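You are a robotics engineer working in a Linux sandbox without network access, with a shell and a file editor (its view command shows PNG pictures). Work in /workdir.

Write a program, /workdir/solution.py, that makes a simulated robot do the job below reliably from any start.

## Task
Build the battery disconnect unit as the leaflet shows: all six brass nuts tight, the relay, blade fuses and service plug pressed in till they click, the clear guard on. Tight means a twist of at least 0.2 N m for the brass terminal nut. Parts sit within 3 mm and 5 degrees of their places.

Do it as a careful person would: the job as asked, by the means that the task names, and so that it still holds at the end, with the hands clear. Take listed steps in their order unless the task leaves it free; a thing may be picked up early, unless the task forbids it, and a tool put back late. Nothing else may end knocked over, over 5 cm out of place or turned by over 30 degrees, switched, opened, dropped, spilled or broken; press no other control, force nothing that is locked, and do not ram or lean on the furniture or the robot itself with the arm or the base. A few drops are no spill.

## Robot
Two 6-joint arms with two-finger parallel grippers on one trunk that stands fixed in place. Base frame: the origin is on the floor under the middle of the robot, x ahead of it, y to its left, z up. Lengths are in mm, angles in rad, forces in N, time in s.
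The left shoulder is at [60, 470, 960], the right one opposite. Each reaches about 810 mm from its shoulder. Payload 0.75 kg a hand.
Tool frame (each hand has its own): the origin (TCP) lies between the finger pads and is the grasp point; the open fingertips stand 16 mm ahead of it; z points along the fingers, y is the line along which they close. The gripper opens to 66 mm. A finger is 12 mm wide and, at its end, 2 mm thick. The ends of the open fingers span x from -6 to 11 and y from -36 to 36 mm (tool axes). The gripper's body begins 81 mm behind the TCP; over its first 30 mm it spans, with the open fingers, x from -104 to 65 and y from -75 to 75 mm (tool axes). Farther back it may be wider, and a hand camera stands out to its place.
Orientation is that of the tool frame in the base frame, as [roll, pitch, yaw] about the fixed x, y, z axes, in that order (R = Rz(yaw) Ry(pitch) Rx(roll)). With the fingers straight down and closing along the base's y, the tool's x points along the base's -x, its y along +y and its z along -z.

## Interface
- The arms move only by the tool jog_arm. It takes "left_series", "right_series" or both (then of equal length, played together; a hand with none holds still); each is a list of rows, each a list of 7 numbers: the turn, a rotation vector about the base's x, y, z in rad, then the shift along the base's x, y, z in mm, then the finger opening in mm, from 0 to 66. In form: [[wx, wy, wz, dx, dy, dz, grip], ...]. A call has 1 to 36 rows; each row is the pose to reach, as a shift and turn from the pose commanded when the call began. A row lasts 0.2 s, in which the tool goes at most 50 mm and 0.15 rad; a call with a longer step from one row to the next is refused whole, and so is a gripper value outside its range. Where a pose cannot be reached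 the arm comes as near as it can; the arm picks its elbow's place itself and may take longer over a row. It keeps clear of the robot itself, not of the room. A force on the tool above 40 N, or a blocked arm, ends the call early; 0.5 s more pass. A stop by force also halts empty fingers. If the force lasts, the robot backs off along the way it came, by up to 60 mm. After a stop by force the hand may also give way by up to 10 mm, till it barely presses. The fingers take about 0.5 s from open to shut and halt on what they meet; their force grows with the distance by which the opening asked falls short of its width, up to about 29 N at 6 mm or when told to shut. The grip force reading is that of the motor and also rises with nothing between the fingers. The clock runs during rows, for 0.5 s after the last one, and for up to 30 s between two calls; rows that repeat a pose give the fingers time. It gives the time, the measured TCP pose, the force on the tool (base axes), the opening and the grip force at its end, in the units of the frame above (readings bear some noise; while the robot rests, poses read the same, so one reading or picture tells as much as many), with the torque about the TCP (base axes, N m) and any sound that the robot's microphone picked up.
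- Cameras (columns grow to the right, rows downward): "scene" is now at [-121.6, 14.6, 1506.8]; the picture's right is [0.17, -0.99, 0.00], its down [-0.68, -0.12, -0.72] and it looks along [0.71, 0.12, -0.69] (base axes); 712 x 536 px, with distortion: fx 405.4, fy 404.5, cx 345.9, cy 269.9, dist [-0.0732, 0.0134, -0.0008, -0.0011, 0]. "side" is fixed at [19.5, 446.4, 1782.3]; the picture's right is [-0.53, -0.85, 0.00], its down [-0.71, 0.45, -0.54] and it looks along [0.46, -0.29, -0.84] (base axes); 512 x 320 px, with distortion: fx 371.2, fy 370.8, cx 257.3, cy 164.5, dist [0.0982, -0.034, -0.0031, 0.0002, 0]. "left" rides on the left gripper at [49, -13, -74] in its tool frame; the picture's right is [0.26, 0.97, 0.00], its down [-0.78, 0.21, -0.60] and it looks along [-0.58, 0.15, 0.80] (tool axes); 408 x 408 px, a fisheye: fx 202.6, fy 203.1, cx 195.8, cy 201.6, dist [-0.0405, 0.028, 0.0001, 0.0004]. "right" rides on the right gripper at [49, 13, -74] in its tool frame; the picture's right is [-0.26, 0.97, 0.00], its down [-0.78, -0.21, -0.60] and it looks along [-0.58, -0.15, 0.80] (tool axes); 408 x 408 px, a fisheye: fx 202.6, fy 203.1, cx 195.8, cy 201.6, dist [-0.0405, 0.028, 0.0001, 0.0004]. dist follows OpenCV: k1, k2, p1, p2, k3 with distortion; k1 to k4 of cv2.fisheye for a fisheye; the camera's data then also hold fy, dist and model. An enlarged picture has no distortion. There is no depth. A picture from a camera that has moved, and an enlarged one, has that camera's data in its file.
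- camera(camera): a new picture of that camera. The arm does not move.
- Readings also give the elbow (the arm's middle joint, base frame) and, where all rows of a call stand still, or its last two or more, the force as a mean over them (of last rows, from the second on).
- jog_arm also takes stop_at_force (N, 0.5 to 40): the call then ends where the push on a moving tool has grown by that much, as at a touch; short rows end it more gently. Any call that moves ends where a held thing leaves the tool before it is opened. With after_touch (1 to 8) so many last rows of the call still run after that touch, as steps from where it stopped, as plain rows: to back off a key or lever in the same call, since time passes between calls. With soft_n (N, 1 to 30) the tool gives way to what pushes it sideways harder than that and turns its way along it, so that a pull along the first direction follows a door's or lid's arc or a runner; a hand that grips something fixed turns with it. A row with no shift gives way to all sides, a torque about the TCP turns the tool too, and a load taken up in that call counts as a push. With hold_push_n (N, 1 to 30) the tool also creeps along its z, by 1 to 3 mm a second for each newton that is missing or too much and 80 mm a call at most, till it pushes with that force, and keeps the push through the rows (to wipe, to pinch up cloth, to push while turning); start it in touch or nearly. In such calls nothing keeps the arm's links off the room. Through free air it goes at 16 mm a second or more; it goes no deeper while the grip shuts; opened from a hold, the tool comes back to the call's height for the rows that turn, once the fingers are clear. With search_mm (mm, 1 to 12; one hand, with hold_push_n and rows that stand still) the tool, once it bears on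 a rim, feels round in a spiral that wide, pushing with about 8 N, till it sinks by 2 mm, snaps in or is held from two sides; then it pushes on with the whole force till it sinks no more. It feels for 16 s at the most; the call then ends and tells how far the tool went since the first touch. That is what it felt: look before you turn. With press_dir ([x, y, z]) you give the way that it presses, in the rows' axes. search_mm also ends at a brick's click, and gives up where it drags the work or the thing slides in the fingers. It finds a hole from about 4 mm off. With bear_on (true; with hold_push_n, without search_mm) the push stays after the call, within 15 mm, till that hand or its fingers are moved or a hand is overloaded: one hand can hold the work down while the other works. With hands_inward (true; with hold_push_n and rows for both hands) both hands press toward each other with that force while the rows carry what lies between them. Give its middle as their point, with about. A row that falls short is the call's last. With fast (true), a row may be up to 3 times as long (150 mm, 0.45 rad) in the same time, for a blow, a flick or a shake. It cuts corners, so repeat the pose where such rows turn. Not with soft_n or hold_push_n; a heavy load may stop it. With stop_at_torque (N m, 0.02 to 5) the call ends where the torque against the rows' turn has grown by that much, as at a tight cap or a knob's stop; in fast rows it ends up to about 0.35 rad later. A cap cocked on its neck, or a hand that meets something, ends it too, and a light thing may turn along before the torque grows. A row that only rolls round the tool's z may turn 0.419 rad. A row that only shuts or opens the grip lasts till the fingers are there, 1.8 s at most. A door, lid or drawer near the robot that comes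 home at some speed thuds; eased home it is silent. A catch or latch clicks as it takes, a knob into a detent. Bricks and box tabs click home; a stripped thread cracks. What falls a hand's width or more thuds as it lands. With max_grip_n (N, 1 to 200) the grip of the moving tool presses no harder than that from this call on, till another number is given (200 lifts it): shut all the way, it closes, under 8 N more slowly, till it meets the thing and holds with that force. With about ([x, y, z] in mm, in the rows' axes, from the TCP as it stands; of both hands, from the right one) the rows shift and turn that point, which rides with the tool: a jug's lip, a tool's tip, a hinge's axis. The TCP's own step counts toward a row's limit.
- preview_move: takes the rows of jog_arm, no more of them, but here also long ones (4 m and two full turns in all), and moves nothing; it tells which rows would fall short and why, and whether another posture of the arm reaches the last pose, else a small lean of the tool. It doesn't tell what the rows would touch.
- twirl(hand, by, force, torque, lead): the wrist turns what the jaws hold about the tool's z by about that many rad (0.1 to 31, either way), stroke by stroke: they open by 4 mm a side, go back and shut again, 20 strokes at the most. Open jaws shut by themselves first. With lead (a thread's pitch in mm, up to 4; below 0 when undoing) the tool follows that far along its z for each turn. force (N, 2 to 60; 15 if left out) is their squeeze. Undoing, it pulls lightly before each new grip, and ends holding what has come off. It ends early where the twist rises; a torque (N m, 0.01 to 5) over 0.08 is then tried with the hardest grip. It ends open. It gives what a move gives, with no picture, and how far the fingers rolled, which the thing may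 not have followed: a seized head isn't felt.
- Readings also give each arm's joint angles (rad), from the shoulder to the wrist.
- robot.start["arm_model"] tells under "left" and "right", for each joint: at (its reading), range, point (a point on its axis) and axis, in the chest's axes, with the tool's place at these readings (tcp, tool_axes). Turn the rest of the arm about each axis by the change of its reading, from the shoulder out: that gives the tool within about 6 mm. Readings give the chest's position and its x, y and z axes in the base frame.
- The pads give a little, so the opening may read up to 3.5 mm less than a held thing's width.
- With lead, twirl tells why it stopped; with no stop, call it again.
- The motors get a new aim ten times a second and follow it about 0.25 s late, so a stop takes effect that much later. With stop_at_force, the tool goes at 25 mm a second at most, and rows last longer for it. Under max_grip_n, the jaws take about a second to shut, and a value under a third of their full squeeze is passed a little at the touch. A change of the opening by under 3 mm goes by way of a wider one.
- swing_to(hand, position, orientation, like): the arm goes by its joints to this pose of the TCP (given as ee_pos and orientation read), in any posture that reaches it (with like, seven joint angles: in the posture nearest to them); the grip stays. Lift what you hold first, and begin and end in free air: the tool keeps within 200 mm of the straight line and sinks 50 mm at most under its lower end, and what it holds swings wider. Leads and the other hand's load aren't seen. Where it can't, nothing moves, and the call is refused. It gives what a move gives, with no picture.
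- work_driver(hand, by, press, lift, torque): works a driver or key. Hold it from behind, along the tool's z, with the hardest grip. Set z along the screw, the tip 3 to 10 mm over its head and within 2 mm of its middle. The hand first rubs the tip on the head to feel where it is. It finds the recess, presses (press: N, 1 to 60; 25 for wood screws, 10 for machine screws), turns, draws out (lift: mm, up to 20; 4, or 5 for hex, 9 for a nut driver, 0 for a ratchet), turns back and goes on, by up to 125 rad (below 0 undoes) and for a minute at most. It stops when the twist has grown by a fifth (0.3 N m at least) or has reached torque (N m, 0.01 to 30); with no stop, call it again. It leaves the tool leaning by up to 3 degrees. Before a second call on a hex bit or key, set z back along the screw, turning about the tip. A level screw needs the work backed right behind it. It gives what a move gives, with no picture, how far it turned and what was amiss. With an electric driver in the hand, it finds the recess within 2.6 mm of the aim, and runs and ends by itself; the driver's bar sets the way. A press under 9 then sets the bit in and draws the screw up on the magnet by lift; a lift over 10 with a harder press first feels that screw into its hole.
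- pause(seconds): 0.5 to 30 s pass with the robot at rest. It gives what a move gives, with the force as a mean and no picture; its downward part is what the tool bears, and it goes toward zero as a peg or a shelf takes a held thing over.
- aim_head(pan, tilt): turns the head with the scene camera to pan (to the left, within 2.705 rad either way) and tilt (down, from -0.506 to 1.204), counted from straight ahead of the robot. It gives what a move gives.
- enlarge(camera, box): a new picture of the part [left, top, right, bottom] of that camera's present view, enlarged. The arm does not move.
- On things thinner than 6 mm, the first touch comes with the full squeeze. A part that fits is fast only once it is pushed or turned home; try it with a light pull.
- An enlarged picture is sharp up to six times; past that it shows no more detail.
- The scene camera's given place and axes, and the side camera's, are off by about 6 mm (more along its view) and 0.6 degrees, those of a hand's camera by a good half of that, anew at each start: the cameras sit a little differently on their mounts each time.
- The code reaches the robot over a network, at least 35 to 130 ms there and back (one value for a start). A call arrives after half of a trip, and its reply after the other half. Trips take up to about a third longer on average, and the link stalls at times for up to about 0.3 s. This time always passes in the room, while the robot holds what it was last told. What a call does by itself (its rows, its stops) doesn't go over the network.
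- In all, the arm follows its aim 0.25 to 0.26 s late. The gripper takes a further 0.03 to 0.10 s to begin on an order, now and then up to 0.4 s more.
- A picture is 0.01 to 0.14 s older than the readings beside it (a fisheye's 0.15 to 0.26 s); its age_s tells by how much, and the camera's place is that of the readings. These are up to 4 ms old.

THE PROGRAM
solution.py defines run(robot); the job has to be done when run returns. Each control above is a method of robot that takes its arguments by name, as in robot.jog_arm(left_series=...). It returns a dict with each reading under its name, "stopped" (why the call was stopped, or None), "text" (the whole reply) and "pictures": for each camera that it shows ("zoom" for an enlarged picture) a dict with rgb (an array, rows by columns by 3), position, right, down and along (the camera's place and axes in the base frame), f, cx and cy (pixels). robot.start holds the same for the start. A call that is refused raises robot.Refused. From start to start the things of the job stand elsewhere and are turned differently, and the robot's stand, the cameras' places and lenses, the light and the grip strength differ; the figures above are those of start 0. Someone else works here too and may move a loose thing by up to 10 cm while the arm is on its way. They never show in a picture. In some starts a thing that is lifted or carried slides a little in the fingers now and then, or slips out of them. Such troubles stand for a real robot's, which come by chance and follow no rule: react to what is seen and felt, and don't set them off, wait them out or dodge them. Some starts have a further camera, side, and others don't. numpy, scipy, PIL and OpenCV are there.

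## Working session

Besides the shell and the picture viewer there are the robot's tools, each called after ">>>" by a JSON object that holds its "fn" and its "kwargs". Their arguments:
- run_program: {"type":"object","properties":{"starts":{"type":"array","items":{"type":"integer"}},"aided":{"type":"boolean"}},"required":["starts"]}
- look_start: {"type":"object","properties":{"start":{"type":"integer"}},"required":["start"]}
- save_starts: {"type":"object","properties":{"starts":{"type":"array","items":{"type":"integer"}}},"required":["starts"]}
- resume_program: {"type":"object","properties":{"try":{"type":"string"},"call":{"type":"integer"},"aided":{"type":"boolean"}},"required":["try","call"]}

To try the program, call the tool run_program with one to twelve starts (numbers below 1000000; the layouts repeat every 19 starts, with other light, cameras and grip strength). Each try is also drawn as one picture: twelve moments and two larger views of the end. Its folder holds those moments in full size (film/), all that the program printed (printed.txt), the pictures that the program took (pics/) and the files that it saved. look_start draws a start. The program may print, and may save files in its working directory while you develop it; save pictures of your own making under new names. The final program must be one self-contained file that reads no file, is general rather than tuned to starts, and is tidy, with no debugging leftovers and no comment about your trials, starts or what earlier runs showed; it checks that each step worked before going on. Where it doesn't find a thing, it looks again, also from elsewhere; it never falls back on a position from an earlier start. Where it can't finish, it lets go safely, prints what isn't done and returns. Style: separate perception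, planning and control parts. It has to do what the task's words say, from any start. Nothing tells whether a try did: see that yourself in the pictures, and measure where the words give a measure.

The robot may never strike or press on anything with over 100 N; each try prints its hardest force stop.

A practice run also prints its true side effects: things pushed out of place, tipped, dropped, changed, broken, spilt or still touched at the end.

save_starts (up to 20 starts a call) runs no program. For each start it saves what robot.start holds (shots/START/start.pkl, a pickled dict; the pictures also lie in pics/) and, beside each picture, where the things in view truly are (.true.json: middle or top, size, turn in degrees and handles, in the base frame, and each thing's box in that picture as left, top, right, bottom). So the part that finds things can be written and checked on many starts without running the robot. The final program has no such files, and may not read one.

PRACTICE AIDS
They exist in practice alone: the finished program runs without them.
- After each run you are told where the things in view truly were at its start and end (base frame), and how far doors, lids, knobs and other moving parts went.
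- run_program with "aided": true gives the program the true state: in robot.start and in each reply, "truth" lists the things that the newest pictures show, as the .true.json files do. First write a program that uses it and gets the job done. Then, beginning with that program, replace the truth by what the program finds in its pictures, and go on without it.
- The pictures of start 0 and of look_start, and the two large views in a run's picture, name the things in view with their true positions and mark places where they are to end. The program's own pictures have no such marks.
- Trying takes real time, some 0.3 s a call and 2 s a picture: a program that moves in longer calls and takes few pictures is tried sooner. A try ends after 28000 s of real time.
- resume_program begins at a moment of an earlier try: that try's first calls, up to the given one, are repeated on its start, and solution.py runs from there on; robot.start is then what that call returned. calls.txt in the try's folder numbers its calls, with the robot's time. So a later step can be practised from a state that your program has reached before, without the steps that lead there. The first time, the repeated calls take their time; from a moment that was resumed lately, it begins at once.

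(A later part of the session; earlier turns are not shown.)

```bash
cd /workdir; cat src/i_holds.py src/i_planning.py
```

```text
from h_sight import *  # build: drop

# ----------------------------------------------------------------------------
# Planning: how each thing can be held, and where it belongs
# ----------------------------------------------------------------------------

PINCH = np.array([3.0, 0.0, 11.0])      # where the pads bear, in the tool frame
HOVER = 42.0                            # a hand comes to a hold, and leaves it, from so far back
LIFT = 30.0                             # a thing is lifted straight up by so much
PITCH = 1.25                            # of the studs' thread
STROKE_STEP = 7.5                       # between the poses of a stroke (degrees)
NUT_OPENING = 34.0                      # how far the fingers open between two strokes

Grip = namedtuple("Grip", "centre axis width cost", defaults=[0.0])
# depth: how far the thing sinks in from where it first meets the chassis; sights: where it does so; entered: the depth that shows it is in.
Place = namedtuple("Place", "name kind pose depth sights entered clicks", defaults=[2.5, False])
# pick: the tool's pose in the thing's frame as the fingers shut; hold: the same once the thing has turned to the fingers.
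Move = namedtuple("Move", "thing arm pick hold width opening goal final")


def around(axis, start, degrees):
    return [rot_exp(axis * a * DEG) @ start for a in degrees]


GRIPS = {
    CONTACTOR: [Grip((0, 0, 38), axis, 41.4, 2 * axis[0] ** 2) for axis in around(UP, Y_AXIS, (0, -18, 18, -34, 34))]
    + [Grip((0, 0, z), axis, 41.4, cost) for axis in around(UP, Y_AXIS, range(0, 180, 15)) for z, cost in ((24, 2.0), (14, 4.0))],
    SENSOR: [Grip((0, 0, 2), Y_AXIS, 29.8), Grip((0, 0, 8), X_AXIS, 39.4, 0.8), Grip((0, 0, 0), UP, 22, 0.5)],
    MAIN_FUSE: [Grip((0, 0, 0), axis, 25.8) for axis in around(X_AXIS, Y_AXIS, range(0, 180, 12))] + [Grip((0, 0, z), X_AXIS, 51.6, 2.0) for z in (-11, 11)],
    NUT: [Grip((0, 0, 11.5), axis, 26.8) for axis in around(UP, X_AXIS, range(15, 180, 30))] + [Grip((0, 0, 8), UP, 16, 3.0)],
    BARRIER: [Grip((x, 0, 55), Y_AXIS, 3, abs(x) / 60) for x in (0, -35, 35)],
    RELAY: [Grip((0, 0, 27), axis, 27.7) for axis in (X_AXIS, Y_AXIS)],
    RESISTOR: [Grip((0, 0, 11), Y_AXIS, 13.7), Grip((0, 0, 11), X_AXIS, 47.8, 0.3), Grip((0, 0, 8.7), UP, 17.4, 0.5)],
    **{kind: [Grip((x, 0, 26), Y_AXIS, 28.7, abs(x) / 8) for x in (0, -2.4, 2.4, -4.4, 4.4)] + [Grip((0, 0, 27), X_AXIS, 7.2, 0.2)]
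       + [Grip((x, y, 16.9), UP, 33.8, 3.0 + abs(y) / 4) for x in (-3.6, 3.6) for y in (0, -7, 7)]
       + [Grip((x, 0, z), Y_AXIS, 28.7, 4.0) for x in (-4.4, 4.4) for z in (14, 33)] for kind in BLADE_FUSES},
    GUARD: [Grip((x, 0, 86), Y_AXIS, 16, abs(x) / 20) for x in (0, -14, 14)],
    PLUG: [Grip((0, 0, 48), X_AXIS, 13.8), Grip((0, 0, 48), Y_AXIS, 39.5), Grip((0, 0, 28), Y_AXIS, 47.6, 0.6), Grip((0, 0, 29), X_AXIS, 23.7, 0.3)],
}

UPRIGHT, ON_FACE, ON_SIDE = [np.eye(3)], [rot_y(a * DEG) for a in (90, -90)], [rot_x(a * DEG) for a in (90, -90)]
RESTS = {
    CONTACTOR: UPRIGHT, SENSOR: UPRIGHT + ON_SIDE, NUT: UPRIGHT + ON_SIDE, BARRIER: [], RELAY: ON_FACE + ON_SIDE, RESISTOR: UPRIGHT + ON_SIDE,
    MAIN_FUSE: [rot_x(a * DEG) for a in range(0, 360, 60)], PLUG: UPRIGHT + ON_FACE, GUARD: UPRIGHT, **{kind: ON_FACE for kind in BLADE_FUSES},
}

BAR_ENDS = np.array([(-47.5, 0, 0), (47.5, 0, 0)])
BARS = [Place("back contactor", CONTACTOR, shift(47.5, POST_Y[1], FLOOR), 15.2, BAR_ENDS + 45 * UP),
        Place("front contactor", CONTACTOR, shift(47.5, POST_Y[0], FLOOR), 15.2, BAR_ENDS + 45 * UP),
        Place("main fuse", MAIN_FUSE, shift(-47.5, POST_Y[1], 64.5), 12.2, BAR_ENDS),
        Place("current sensor", SENSOR, shift(-47.5, POST_Y[0], 68.3), 12.2, BAR_ENDS - 4 * UP)]
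NUTS = [Place(f"{row} {column} nut", NUT, shift(x, y, top - 8.9), 9.8, [6 * UP], 1.3)
        for row, y in zip(("back", "front"), POST_Y[::-1]) for column, x, top in zip(("left", "middle", "right"), POST_X, STUD_TOP)]
PLATE = Place("barrier plate", BARRIER, shift(0, 36, FLOOR), 25.6, [(-108, 0, 0), (108, 0, 0)])
SMALL_PARTS = [Place("relay", RELAY, shift(-26, SOCKET_Y, 20.7), 10.8, [4 * UP], clicks=True),
               Place("resistor", RESISTOR, shift(-92.1, SOCKET_Y, FLOOR), 10.4, [(-30, 0, 0), (30, 0, 0)])]
SMALL_PARTS += [Place(kind.name, kind, shift(x, SOCKET_Y, 19.5), 12, [4 * UP], clicks=True) for kind, x in zip(BLADE_FUSES, FUSE_X.values())]
COVER = Place("guard", GUARD, shift(0, 36, FLOOR), 9.8, [(x, y, 10) for x in (-127, 127) for y in (-67, 67)])
SERVICE = Place("service plug", PLUG, shift(108, SOCKET_Y, 19.5), 16, [6 * UP], clicks=True)
PLACES = [*BARS, *NUTS, PLATE, *SMALL_PARTS, COVER, SERVICE]

PALM_POINTS = {side: shape.skin(12.0) for side, shape in PALM_SHAPES.items()}
FINGER_POINTS = FINGER_SHAPES[1].skin(5.0)
FINGER_MARGINS = (16 - FINGER_POINTS[:, 2]) / 45


def spread(poses, points):
    """The points as each of the poses carries them."""
    return np.asarray(points, np.float32) @ poses[..., :3, :3].swapaxes(-1, -2).astype(np.float32) + poses[..., None, :3, 3].astype(np.float32)


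def finger_frames(tools, openings):
    """The frames in which FINGER_POINTS give the two fingers of each tool."""
    frames = np.array([tools, tools * (1, -1, 1, 1)])
    frames[..., 3] += frames[..., 1] * np.asarray(openings)[..., None] / 2
    return frames


def backed(tools, by=HOVER):
    """Poses of the tool, drawn back along its fingers."""
    return tools @ shift(z=-by)


def clear_of(shape, tools, openings):
    """For each pose of the tool in a shape's frame: whether the hand keeps out of the shape."""
    parts = [*spread(finger_frames(tools, openings), FINGER_POINTS), *(spread(tools, points) for points in PALM_POINTS.values())]
    return np.array([shape.gap(points, 1.0).min() > 0 for points in np.concatenate(parts, 1)], bool)


def askew(tools, yaw, lean):
    """Poses of the tool, turned about their pinch: about the upright, and so that one finger goes lower than the other."""
    axes, result = unit(np.cross(tools[:, :3, 1], UP)), tools.copy()
    result[:, :3, :3] = rot_z(yaw * DEG) @ Rotation.from_rotvec(axes * lean * DEG).as_matrix() @ tools[:, :3, :3]
    result[:, :3, 3] += (tools - result)[:, :3, :3] @ PINCH + 0.1 * abs(lean) * UP
    return result


class Holds:
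    """The ways to hold a kind of thing: poses of the tool in the thing's frame, with the width between the fingers and a cost."""

    def __init__(self, kind):
        holds = []
        for grip in GRIPS[kind]:
            start = -UP if abs(grip.axis[2]) < 1e-6 else X_AXIS
            for z, y in itertools.product(around(grip.axis, start, np.arange(0, 360, 7.5)), (grip.axis, -grip.axis)):
                R = np.c_[np.cross(y, z), y, z]
                holds.append((make_pose(R, grip.centre - R @ PINCH), grip.width, grip.cost))
        poses, widths, costs = (np.array(column) for column in zip(*holds))
        clear = clear_of(kind.shape, poses, widths + 2)
        self.poses, self.widths, self.costs = poses[clear], widths[clear], costs[clear]


def from_above(tools):
    """Which poses of the tool point downward enough, with the fingers side by side."""
    return (tools[..., 2, 2] < -math.cos(56 * DEG)) & (np.abs(tools[..., 2, 1]) < math.sin(33 * DEG))


def slant_cost(tools):
    return (np.arccos(np.clip(-tools[..., 2, 2], -1, 1)) / (42 * DEG)) ** 2 + (tools[..., 2, 1] / 0.33) ** 2


def posture_cost(arm, tools, lift=LIFT):
    """How awkward it is for the arm to hold its tool at these poses; inf where it can't, or can't lift it from there."""
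    q = arm.model.solve(tools)
    slack = np.minimum(joint_slack(q), joint_slack(arm.model.solve(shift(z=lift) @ tools)))
    cost = slant_cost(tools) + 1.2 * np.exp(-np.abs(slack) / 0.05) + (np.maximum(0, BENT + 0.25 - q[..., 2]) / 0.3) ** 2
    return np.where(slack > 0.012, cost, np.inf)


class Relief:
    """The height of what stands on the bench, in cells of 1 mm, and the same grown sideways: it tells how far points keep from it."""

    CORNER, SIZE = np.array([150, -780], np.float32), (720, 1560)
    RADII = (0, 1, 2, 3, 5, 8, 14, 24, 40)

    def __init__(self, bodies, bench_z):
        height = np.full(self.SIZE[::-1], bench_z, np.float32)
        pieces = [apply(body.pose, piece.points) for body in bodies for piece in body.shape.pieces if piece.face is None]
        for points in sorted(pieces, key=lambda points: points[:, 2].max()):
            outline = cv2.convexHull(np.round(16 * (points[:, :2] - self.CORNER)).astype(np.int32))
            cv2.fillConvexPoly(height, outline, points[:, 2].max(), shift=4)
        self.grown = {0: height}
        for radius in range(1, self.RADII[-1] + 1):
            height = cv2.dilate(height, cv2.getStructuringElement(cv2.MORPH_CROSS if radius % 2 else cv2.MORPH_RECT, (3, 3)))
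            if radius in self.RADII:
                self.grown[radius] = height

    def cells(self, points):
        x, y = (np.clip(points[..., k] - self.CORNER[k] + 0.5, 0, self.SIZE[k] - 1).astype(np.int32) for k in (0, 1))
        return y * self.SIZE[0] + x

    def gap(self, poses, points, limit, margins=0.0):
        """For each pose: the least gap, less its margin, of the points that it carries; up to limit, and below 0 for a touch."""
        least = []
        for some in np.array_split(poses.reshape(-1, 4, 4), poses.size // 8000 + 1):
            carried = spread(some, points)
            cells, z = self.cells(carried).ravel(), carried[..., 2].ravel()
            gaps, near = np.full(len(z), -np.inf, np.float32), slice(None)
            for radius in self.RADII[min(np.searchsorted(self.RADII, limit + np.max(margins)), len(self.RADII) - 1)::-1]:
                gaps[near] = np.maximum(gaps[near], np.minimum(radius, z[near] - self.grown[radius].ravel()[cells[near]]))
                near = np.arange(len(z))[near][gaps[near] < radius]
            least.append((gaps.reshape(len(some), len(points)) - margins).min(1, initial=limit))
        return np.concatenate(least).reshape(poses.shape[:-2])

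    def palm_gap(self, arm, tools, limit):
        return self.gap(tools, PALM_POINTS[arm.side], limit, 4.0)

    def finger_gap(self, tools, openings, limit):
        return self.gap(finger_frames(tools, openings), FINGER_POINTS, limit, FINGER_MARGINS).min(0)

    def hand_gap(self, arm, tools, openings, limit):
        return np.minimum(self.palm_gap(arm, tools, limit), self.finger_gap(tools, openings, limit))

    def access(self, arm, tools, widths, plays):
        """What it costs to bring open fingers to these poses, inf where there is no room, and how wide they then open."""
        tools = shift(z=1.2) @ tools
        palm = np.minimum(self.palm_gap(arm, tools, 3.0), self.palm_gap(arm, backed(tools), 3.0))
        costs, openings = [], np.array([np.minimum(WIDEST, widths + 2 * play) for play in plays])
        shut = self.finger_gap(tools, widths + 3, 0.0) > -1.0
        for play, opening in zip(plays, openings):
            gap = np.minimum(palm, self.finger_gap(tools, opening, 3.0))
            costs.append(np.where(shut & (gap > 0.4), 0.3 * (3 - gap) + 0.1 * (plays[0] - play), np.inf))
        return np.min(costs, 0), np.choose(np.argmin(costs, 0), openings)

    def room(self, points):
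        """How far points lie from any thing or step of the ground."""
        level = self.grown[0]
        free = (self.grown[1] < level + 1) & (level < level.min() + MAT + 1)
        return cv2.distanceTransform(free.astype(np.uint8), cv2.DIST_L2, 3).ravel()[self.cells(points)]
from i_holds import *  # build: drop
from scipy.optimize import linear_sum_assignment  # build: import

# ----------------------------------------------------------------------------
# Planning: moves, regrasps and ways that keep clear of everything
# ----------------------------------------------------------------------------

# For each arm and hold: what it costs, how wide the fingers open for it, and the tool's pose.
Ways = namedtuple("Ways", "costs openings tools")
NO_PLAN = np.inf, None


def lies_in(thing, zone):
    return zone.shape.gap(apply(thing.pose, thing.shape.skin(5.0)), 1).min() < 0


class Planner:
    REGRASP = 3.0       # the cost of setting a thing down and taking it anew
    DEAR = 14.0         # a plan that costs more is worth a wider search

    def __init__(self, world, arms):
        self.world, self.arms = world, arms
        self.holds = functools.cache(Holds)

    def relief(self, without=(), more=()):
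        return Relief(self.world.bodies(without) + self.world.furniture + list(more), self.world.bench_z)

    def _ways(self, kind, tools, relief, plays, lift=LIFT):
        """The ways to bring a hand to these poses, one for each of a kind's holds. plays: how far off the fingers may stand."""
        holds, ways = self.holds(kind), Ways(*np.full((2, len(self.arms), len(tools)), np.inf), np.array([tools] * len(self.arms)))
        for arm, costs, openings in zip(self.arms, ways.costs, ways.openings):
            usable = from_above(tools)
            costs[usable] = posture_cost(arm, tools[usable], lift) + holds.costs[usable] / 2
            usable = np.isfinite(costs)
            extra, openings[usable] = relief.access(arm, tools[usable], holds.widths[usable], plays)
            costs[usable] += extra
        return ways

    def _starts(self, thing, relief, shunned, skewed):
        """The ways to take the thing where it lies, also askew if so told; those like a shunned move cost more."""
        holds = self.holds(thing.kind)
        best = self._ways(thing.kind, thing.pose @ holds.poses, relief, (6.0, 3.0))
        yaws = (0,) if thing.kind.level else (0, -15, 15, -30, 30)
        for yaw, lean in list(itertools.product(yaws, (0, -10, 10, -20, 20)))[1:] if skewed else ():
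            ways = self._ways(thing.kind, askew(thing.pose @ holds.poses, yaw, lean), relief, (9.0, 6.0))
            ways.costs[:] += 1 + math.hypot(yaw, lean) / 10
            better = ways.costs < best.costs
            better[better] = clear_of(thing.shape, inverse(thing.pose) @ ways.tools[better], ways.openings[better] - 3)
            for old, new in zip(best, ways):
                old[better] = new[better]
        for move in (move for move in shunned if move.thing is thing):
            a = self.arms.index(move.arm)
            best.costs[a, np.einsum("ij,hij->h", (thing.pose @ move.pick)[:3, :3], best.tools[a, :, :3, :3]) > 2.85] += 4
        return best

    def ends(self, place, chassis, relief):
        """For each arm and hold: what it costs to put a thing into its place with the chassis at this pose, and by which of its turns."""
        goals = np.array([chassis @ place.pose @ make_pose(turn) for turn in place.kind.turns])
        costs = np.array([self._ways(place.kind, T @ self.holds(place.kind).poses, relief, (3.0,), place.depth + 15).costs for T in goals])
        return 1.3 * costs.min(0), goals[costs.argmin(0)]

    def _at_rest(self, kind, R):
        """For each arm and hold: about what it costs on the bare bench, when a thing lies turned by R."""
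< truncated lines 253-299 >
...) for x, y, _ in centres]
                    return self.aside(near[count - 1], zones, shunned) or move
        return move or self.aside(thing, (), shunned)

    def aside(self, thing, keep_off, shunned, onward=None):
        """A move that sets the thing down somewhere else with room, or None."""
        relief, best = self.relief([thing]), NO_PLAN
        for skewed in (False, True):
            if best[0] > self.DEAR:
                best = self._to_rest(thing, self._starts(thing, relief, shunned, skewed), onward, keep_off)
        return best[1]

    def _to_rest(self, thing, starts, onward, keep_off=(), bound=np.inf):
        """The cost of the cheapest move, under bound, that sets the thing down, and that move. onward: what it then costs to go on with each arm and hold."""
        relief, best = self.relief([thing] * (onward is not None), keep_off), NO_PLAN
        for rank, R in enumerate(self._faces(thing)):
            cost, way, rest = self._by_rest(thing, R, relief, starts.costs + 0.5 * (rank > 0), onward, min(bound, best[0]))
            if rest is not None:
                best = cost, self._move(thing, starts, way, rest, False)
        return best

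    def putting_costs(self, arm, poses):
        """What it costs the arm to put what it holds, as it holds it, at each of these poses."""
        tools = poses @ inverse(arm.held.grasp)
        gaps = self.relief([arm.held.thing]).hand_gap(arm, shift(z=2) @ tools, arm.width() + 7, 1.0)
        return posture_cost(arm, tools, 20) + np.where(gaps > -2, 1 - gaps, np.inf)

    def put_away(self, arm, keep_off=()):
        """A pose in which the arm can set down what it holds, or None."""
        thing, best = arm.held.thing, NO_PLAN
        for R in self._faces(thing):
            poses, costs = self._rests(thing, R, self.relief([thing], keep_off), [[arm]])
            costs += self.putting_costs(arm, poses)
            if costs.min(initial=np.inf) < best[0]:
                best = costs.min(), poses[costs.argmin()]
        return best[1]

    def off_the_ground(self, thing, tool, opening):
        """The tool's pose at a thing, raised a little if the fingertips would else touch something."""
        poses = np.array([shift(z=z) @ tool for z in np.arange(0, 3.1, 0.5)])
        gaps = self.relief([thing]).finger_gap(poses, opening, 0.7)
        return poses[np.argmax(gaps > gaps.max() - 0.05)]

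    def allotment(self, chassis):
        """Which loose thing goes to which empty place, by the places' names, so that the ways are short."""
        filled, result = [thing.place.name for thing in self.world.things if thing.place], {}
        for kind in PARTS:
            places = [place for place in PLACES if place.kind is kind and place.name not in filled]
            things = [thing for thing in self.world.of_kind(kind) if not thing.place]
            places = places[:len(things)]
            far = np.array([norm(thing.middle() - (chassis @ place.pose)[:3, 3]) for place in places for thing in things])
            result.update({places[p].name: things[t] for p, t in zip(*linear_sum_assignment(far.reshape(len(places), len(things)) ** 2))})
        return result

    @staticmethod
    def _faces(thing):
        """The ways in which the thing can lie, the nearest to its present one first."""
        faces = sorted(RESTS[thing.kind], key=lambda R: -R[2] @ thing.pose[2, :3])
        return faces if faces and faces[0][2] @ thing.pose[2, :3] > 0.8 else [levelled(thing.pose[:3, :3])] + faces

    @staticmethod
    def _lying(kind, R):
        """The pose in which a thing turned by R rests on the origin."""
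        return make_pose(R, -np.r_[(R @ kind.shape.middle)[:2], (kind.shape.hull @ R[2]).min()])

    def _rests(self, thing, R, relief, reachers, most=900):
        """Poses in which the thing, turned by R and any yaw, would lie level and clear, and their costs. reachers: lists of arms, of which one each should be near."""
        spots = apply(self.world.bench, np.stack(np.meshgrid(np.arange(-540, 541, 20.0), np.arange(-180, 201, 20.0), [0.0]), -1).reshape(-1, 3))
        spots[:, 2], room = self.world.ground(spots), relief.room(spots)
        costs = np.maximum(0, 50 - room) / 30 + np.linalg.norm(spots - thing.middle(), axis=1) / 600 + 0.5 * ~self.world.on_bench(spots, 50)
        far = sum(np.maximum(0, np.min([np.linalg.norm((spots - arm.chain.shoulder)[:, :2], axis=1) for arm in arms], 0) - 500) for arms in reachers)
        chosen = np.array([k for k in np.argsort(costs + far / 60) if room[k] > 18], int)
        turned = np.array([self._lying(thing.kind, rot_z(a * DEG) @ R) for a in range(0, 360, 15)])
        outline = spread(turned, thing.shape.skin(max(6.0, thing.shape.radius / 10)))
        feet = outline[:, outline[0, :, 2] < MAT + 3]
        poses, pose_costs = [], []
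        for k in chosen:
            clear = (relief.grown[8].ravel()[relief.cells(outline + spots[k])] < spots[k, 2] + np.maximum(1, outline[..., 2] - 8)).all(1)
            borne = (relief.grown[0].ravel()[relief.cells(1.15 * feet + spots[k])] > spots[k, 2] - 1) & self.world.on_bench(feet + spots[k], 12)
            poses += list(shift(*spots[k]) @ turned[clear & borne.all(1)])
            pose_costs += [costs[k]] * (len(poses) - len(pose_costs))
            if len(poses) > most:
                break
        return np.array(poses).reshape(-1, 4, 4), np.array(pose_costs)

    def _by_rest(self, thing, R, relief, first, last, bound):
        """The cheapest rest, under bound, at which a hold of those in first gives way to one in last: its cost, that first hold, and its pose."""
        kind, holds, best = thing.kind, self.holds(thing.kind), (bound, None, None)
        (plain, slant), stages = self._at_rest(kind, R), []
        for ways in (first,) if last is None else (first, last):
            options = []
            for arm, costs in zip(self.arms, ways + plain):
                order = [h for h in np.argsort(costs + slant)[:70] if costs[h] + slant[h] < bound]
                options += [(arm, holds.poses[order], costs[order])] if order else []
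            if not options:
                return best
            stages.append(options)
        poses, costs = self._rests(thing, R, relief, [[arm for arm, _, _ in options] for options in stages])
        hopes = costs + sum(np.min([(posture_cost(arm, poses[:, None] @ grasps) + own).min(1) for arm, grasps, own in options], 0) for options in stages)
        for k in np.argsort(hopes)[:30]:
            if hopes[k] < best[0] - 0.15:
                there = self._ways(kind, poses[k] @ holds.poses, relief, (4.5,)).costs
                cost = costs[k] + (first + there).min() + (0 if last is None else (last + there).min())
                if cost < best[0]:
                    best = cost, (first + there).argmin(), poses[k]
        return best

    def chassis_goal(self):
        """Where the arms reach all of the chassis: drawn up to the bench's front edge."""
        corners = apply(inverse(self.world.bench), self.world.chassis.corners())
        return shift(*self.world.bench[:3, 1] * (BENCH_Y[0] - corners[:, 1].min())) @ self.world.chassis.pose

    def foreseen(self, chassis, places):
        """The relief of the bare bench with the chassis at this pose and these places filled."""
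        bodies = [Body(CHASSIS.shape, chassis)] + [Body(place.kind.shape, chassis @ place.pose) for place in places]
        return Relief(bodies + self.world.trays + self.world.furniture, self.world.bench_z)

    def staging_move(self, thing, ends, lane, shunned=()):
        """Before the chassis fills the lane, the one place that both arms reach well: a move that takes the thing
        out of the lane, or over to the arm that has to fit it. None if there is no need or no way."""
        onward = self._with_regrasp(thing.kind, ends)
        if lies_in(thing, lane):
            return self.aside(thing, [lane], shunned, onward) or self.aside(thing, [lane], shunned)
        near, fitting = self._starts(thing, self.relief([thing]), (), False).costs.min(1), ends.min(1)
        near = near if near.min() < np.inf else np.array([norm(thing.middle() - arm.chain.shoulder) / 10 for arm in self.arms])
        if (near + fitting).min() > near.min() + fitting.min() + 4.5:
            onward[fitting.argmax()] = np.inf
            return self.aside(thing, (), shunned, onward)
        return None

    def lane(self, goal):
        """The room that the chassis needs on its way to goal."""
        corners = np.vstack([apply(T, CHASSIS.shape.hull * (1.06, 1.06, 1)) for T in (self.world.chassis.pose, goal)])
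        outline = cv2.boxPoints(cv2.minAreaRect(corners[:, :2].astype(np.float32)))
        return Body(Shape([Piece([(*xy, self.world.bench_z + z) for xy in outline for z in (-5, FLOOR)], "clear")]), np.eye(4))

    def tow_holds(self, goal):
        """Poses in which the two hands hold a post each, well apart, and can draw the chassis to goal."""
        chassis, options = self.world.chassis, []
        others = [piece for piece in chassis.shape.pieces if piece.points[:, 2].max() < 45 and piece.points[:, 2].min() < FLOOR + 1]
        turns = np.array([rot_z(yaw * DEG) @ rot_y(tilt * DEG) @ rot_x(math.pi) for yaw in range(0, 360, 10) for tilt in range(-45, 46, 5)])
        posts = [Body(Shape([drum(x, y, (FLOOR, STUD_TOP[0]), 24.3, "white")]), chassis.pose) for x in POST_X for y in POST_Y]
        for post in posts:
            relief, centre = self.relief([chassis], [Body(Shape(others), chassis.pose)] + [p for p in posts if p is not post]), post.middle()
            tools = np.array([make_pose(R, centre - 3 * UP - R @ PINCH) for R in turns])
            row = []
            for arm in self.arms:
                costs = posture_cost(arm, tools) + posture_cost(arm, goal @ inverse(chassis.pose) @ tools)
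                costs += (np.maximum(0, 1.6 - arm.model.solve(tools)[:, 2]) / 0.25) ** 2 + np.where(relief.hand_gap(arm, tools, 36, 3.0) > 2, 0, np.inf)
                row.append((costs.min(), tools[costs.argmin()], centre))
            options.append(row)
        pairs = [(left[0] + right[0] + max(0, 180 - (left[2] - right[2])[1]) / 30, left[1], right[1])
                 for (left, _), (_, right) in itertools.permutations(options, 2) if (left[2] - right[2])[1] > 55]
        cost, *tools = min(pairs, key=lambda pair: pair[0])
        if cost == np.inf:
            raise Trouble("the hands can't get hold of the chassis")
        return tools

    def strokes(self, nut, centre):
        """The best way to turn a nut whose place is at this point: the arm, and the tool's poses through a stroke, about the point."""
        relief, best, yaws = self.relief([nut]), (np.inf, None, None), np.array([make_pose(rot_z(a * DEG)) for a in np.arange(0, -720, -STROKE_STEP)])
        for arm, tilt in itertools.product(self.arms, np.array([0, 10, -10, 17, -17, 24, -24, 31, -31, 38, -38, 45, -45]) * DEG):
            R = rot_y(tilt) @ rot_x(math.pi)
            poses = yaws @ make_pose(R, (0, 0, 12) - R @ PINCH)
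            q, high = (arm.model.solve(shift(*centre + z * UP) @ poses) for z in (0, 12))
            usable = (np.minimum(joint_slack(q), joint_slack(high)) > 0.03) & (high[:, 2] > 0.8)
            usable[1:] &= np.abs(np.diff(q[:, 5])) < 1
            usable[usable] = relief.hand_gap(arm, shift(*centre) @ poses[usable] @ shift(PINCH[0] * (tilt == 0)), NUT_OPENING, 3.0) > 0.4
            for first, last in np.flatnonzero(np.diff(np.r_[False, usable, False])).reshape(-1, 2):
                cost = (10 / max(last - first - 1, 0.1) + (0.4 if tilt == 0 else 1)) * (1 + tilt ** 2)
                if last - first > 2 and cost < best[0]:
                    best = cost, arm, poses[first:last]
        if best[1] is None:
            raise Trouble("no arm has room to turn the nut")
        return best[1:]

    @staticmethod
    def lifted(arm, q, height, drawn_in=0):
        """A posture like q with the tool at least so high, and drawn in toward the shoulder by so much, or as the arm's length needs."""
        T = arm.model.pose(q)
        inward = unit((arm.chain.shoulder - T[:3, 3]) * (1, 1, 0))
        for pull in range(drawn_in, 200, 10):
            result = arm.model.solve(shift(*pull * inward + max(0, height - T[2, 3]) * UP) @ T)
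            if joint_slack(result) > min(0.02, joint_slack(q) - 0.01) and result[2] > BENT and abs(result[5] - q[5]) < 1:
                return result
        return q

    def route(self, arm, goal, opening, held=None):
        """Joint waypoints from where the arm is to the posture goal, as low as is clear."""
        start, relief, best = arm.joints(), self.relief(held[:1] if held else ()), (-np.inf, None)
        lowest = max(arm.model.pose(q)[2, 3] for q in (start, goal))
        for rise, pull in [(None, 0)] + sorted(itertools.product((0, 30, 60, 100, 150, 210), (0, 60, 120)), key=sum):
            ups = [self.lifted(arm, q, lowest + rise, by) for q, by in ((start, 0), (start, pull), (goal, pull), (goal, 0)) if rise is not None]
            samples, way = [start], [0.0]
            for corner in ups + [goal]:
                step = arm.chain.jacobian((samples[-1] + corner) / 2) @ (corner - samples[-1])
                length = norm(step[:3]) + 100 * norm(step[3:])
                count = math.ceil(length / 10)
                samples += list(np.linspace(samples[-1], corner, count + 1)[1:])
                way += list(np.linspace(way[-1], way[-1] + length, count + 1)[1:])
            tools, way = np.array([arm.model.pose(q) for q in samples]), np.array(way)
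            gaps = relief.hand_gap(arm, tools, opening, 14.0)
            if held:
                gaps = np.minimum(gaps, relief.gap(tools @ held[1], held[0].shape.skin(6.0), 14.0))
            spare = (gaps - np.minimum(12.0, np.minimum(gaps[0] - 3 + way / 12, gaps[-1] - 3 + (way[-1] - way) / 12))).min()
            best = max(best, (spare, samples[1:] or [goal]), key=lambda option: option[0])
            if spare >= 0:
                break
        if best[0] < -9:
            raise Trouble(f"no clear way for the {arm.side} arm")
        return best[1]

    def lookouts(self, arm, target, count=60):
        """Postures, well clear of everything, from which the hand's camera sees a point."""
        random, tools = np.random.default_rng(0), []
        for _ in range(3000):
            point = target + (random.uniform(-220, 20), -arm.chain.sign * random.uniform(-60, 260), random.uniform(100, 150))
            heading = math.atan2(*(point - arm.chain.shoulder)[1::-1]) + random.uniform(-0.9, 0.9)
            T = make_pose(tool_axes(random.uniform(0, 0.9), heading, random.uniform(-math.pi, math.pi)), point)
            tools += [T] * bool(unit(apply(inverse(T @ arm.model.mount()), target))[2] > 0.85)
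        tools = np.array(tools)
        q = arm.model.solve(tools)
        return list(q[(joint_slack(q) > 0.08) & (q[:, 2] > BENT - 0.1) & (self.relief().hand_gap(arm, tools, WIDEST, 36.0) > 30)][:count])
```

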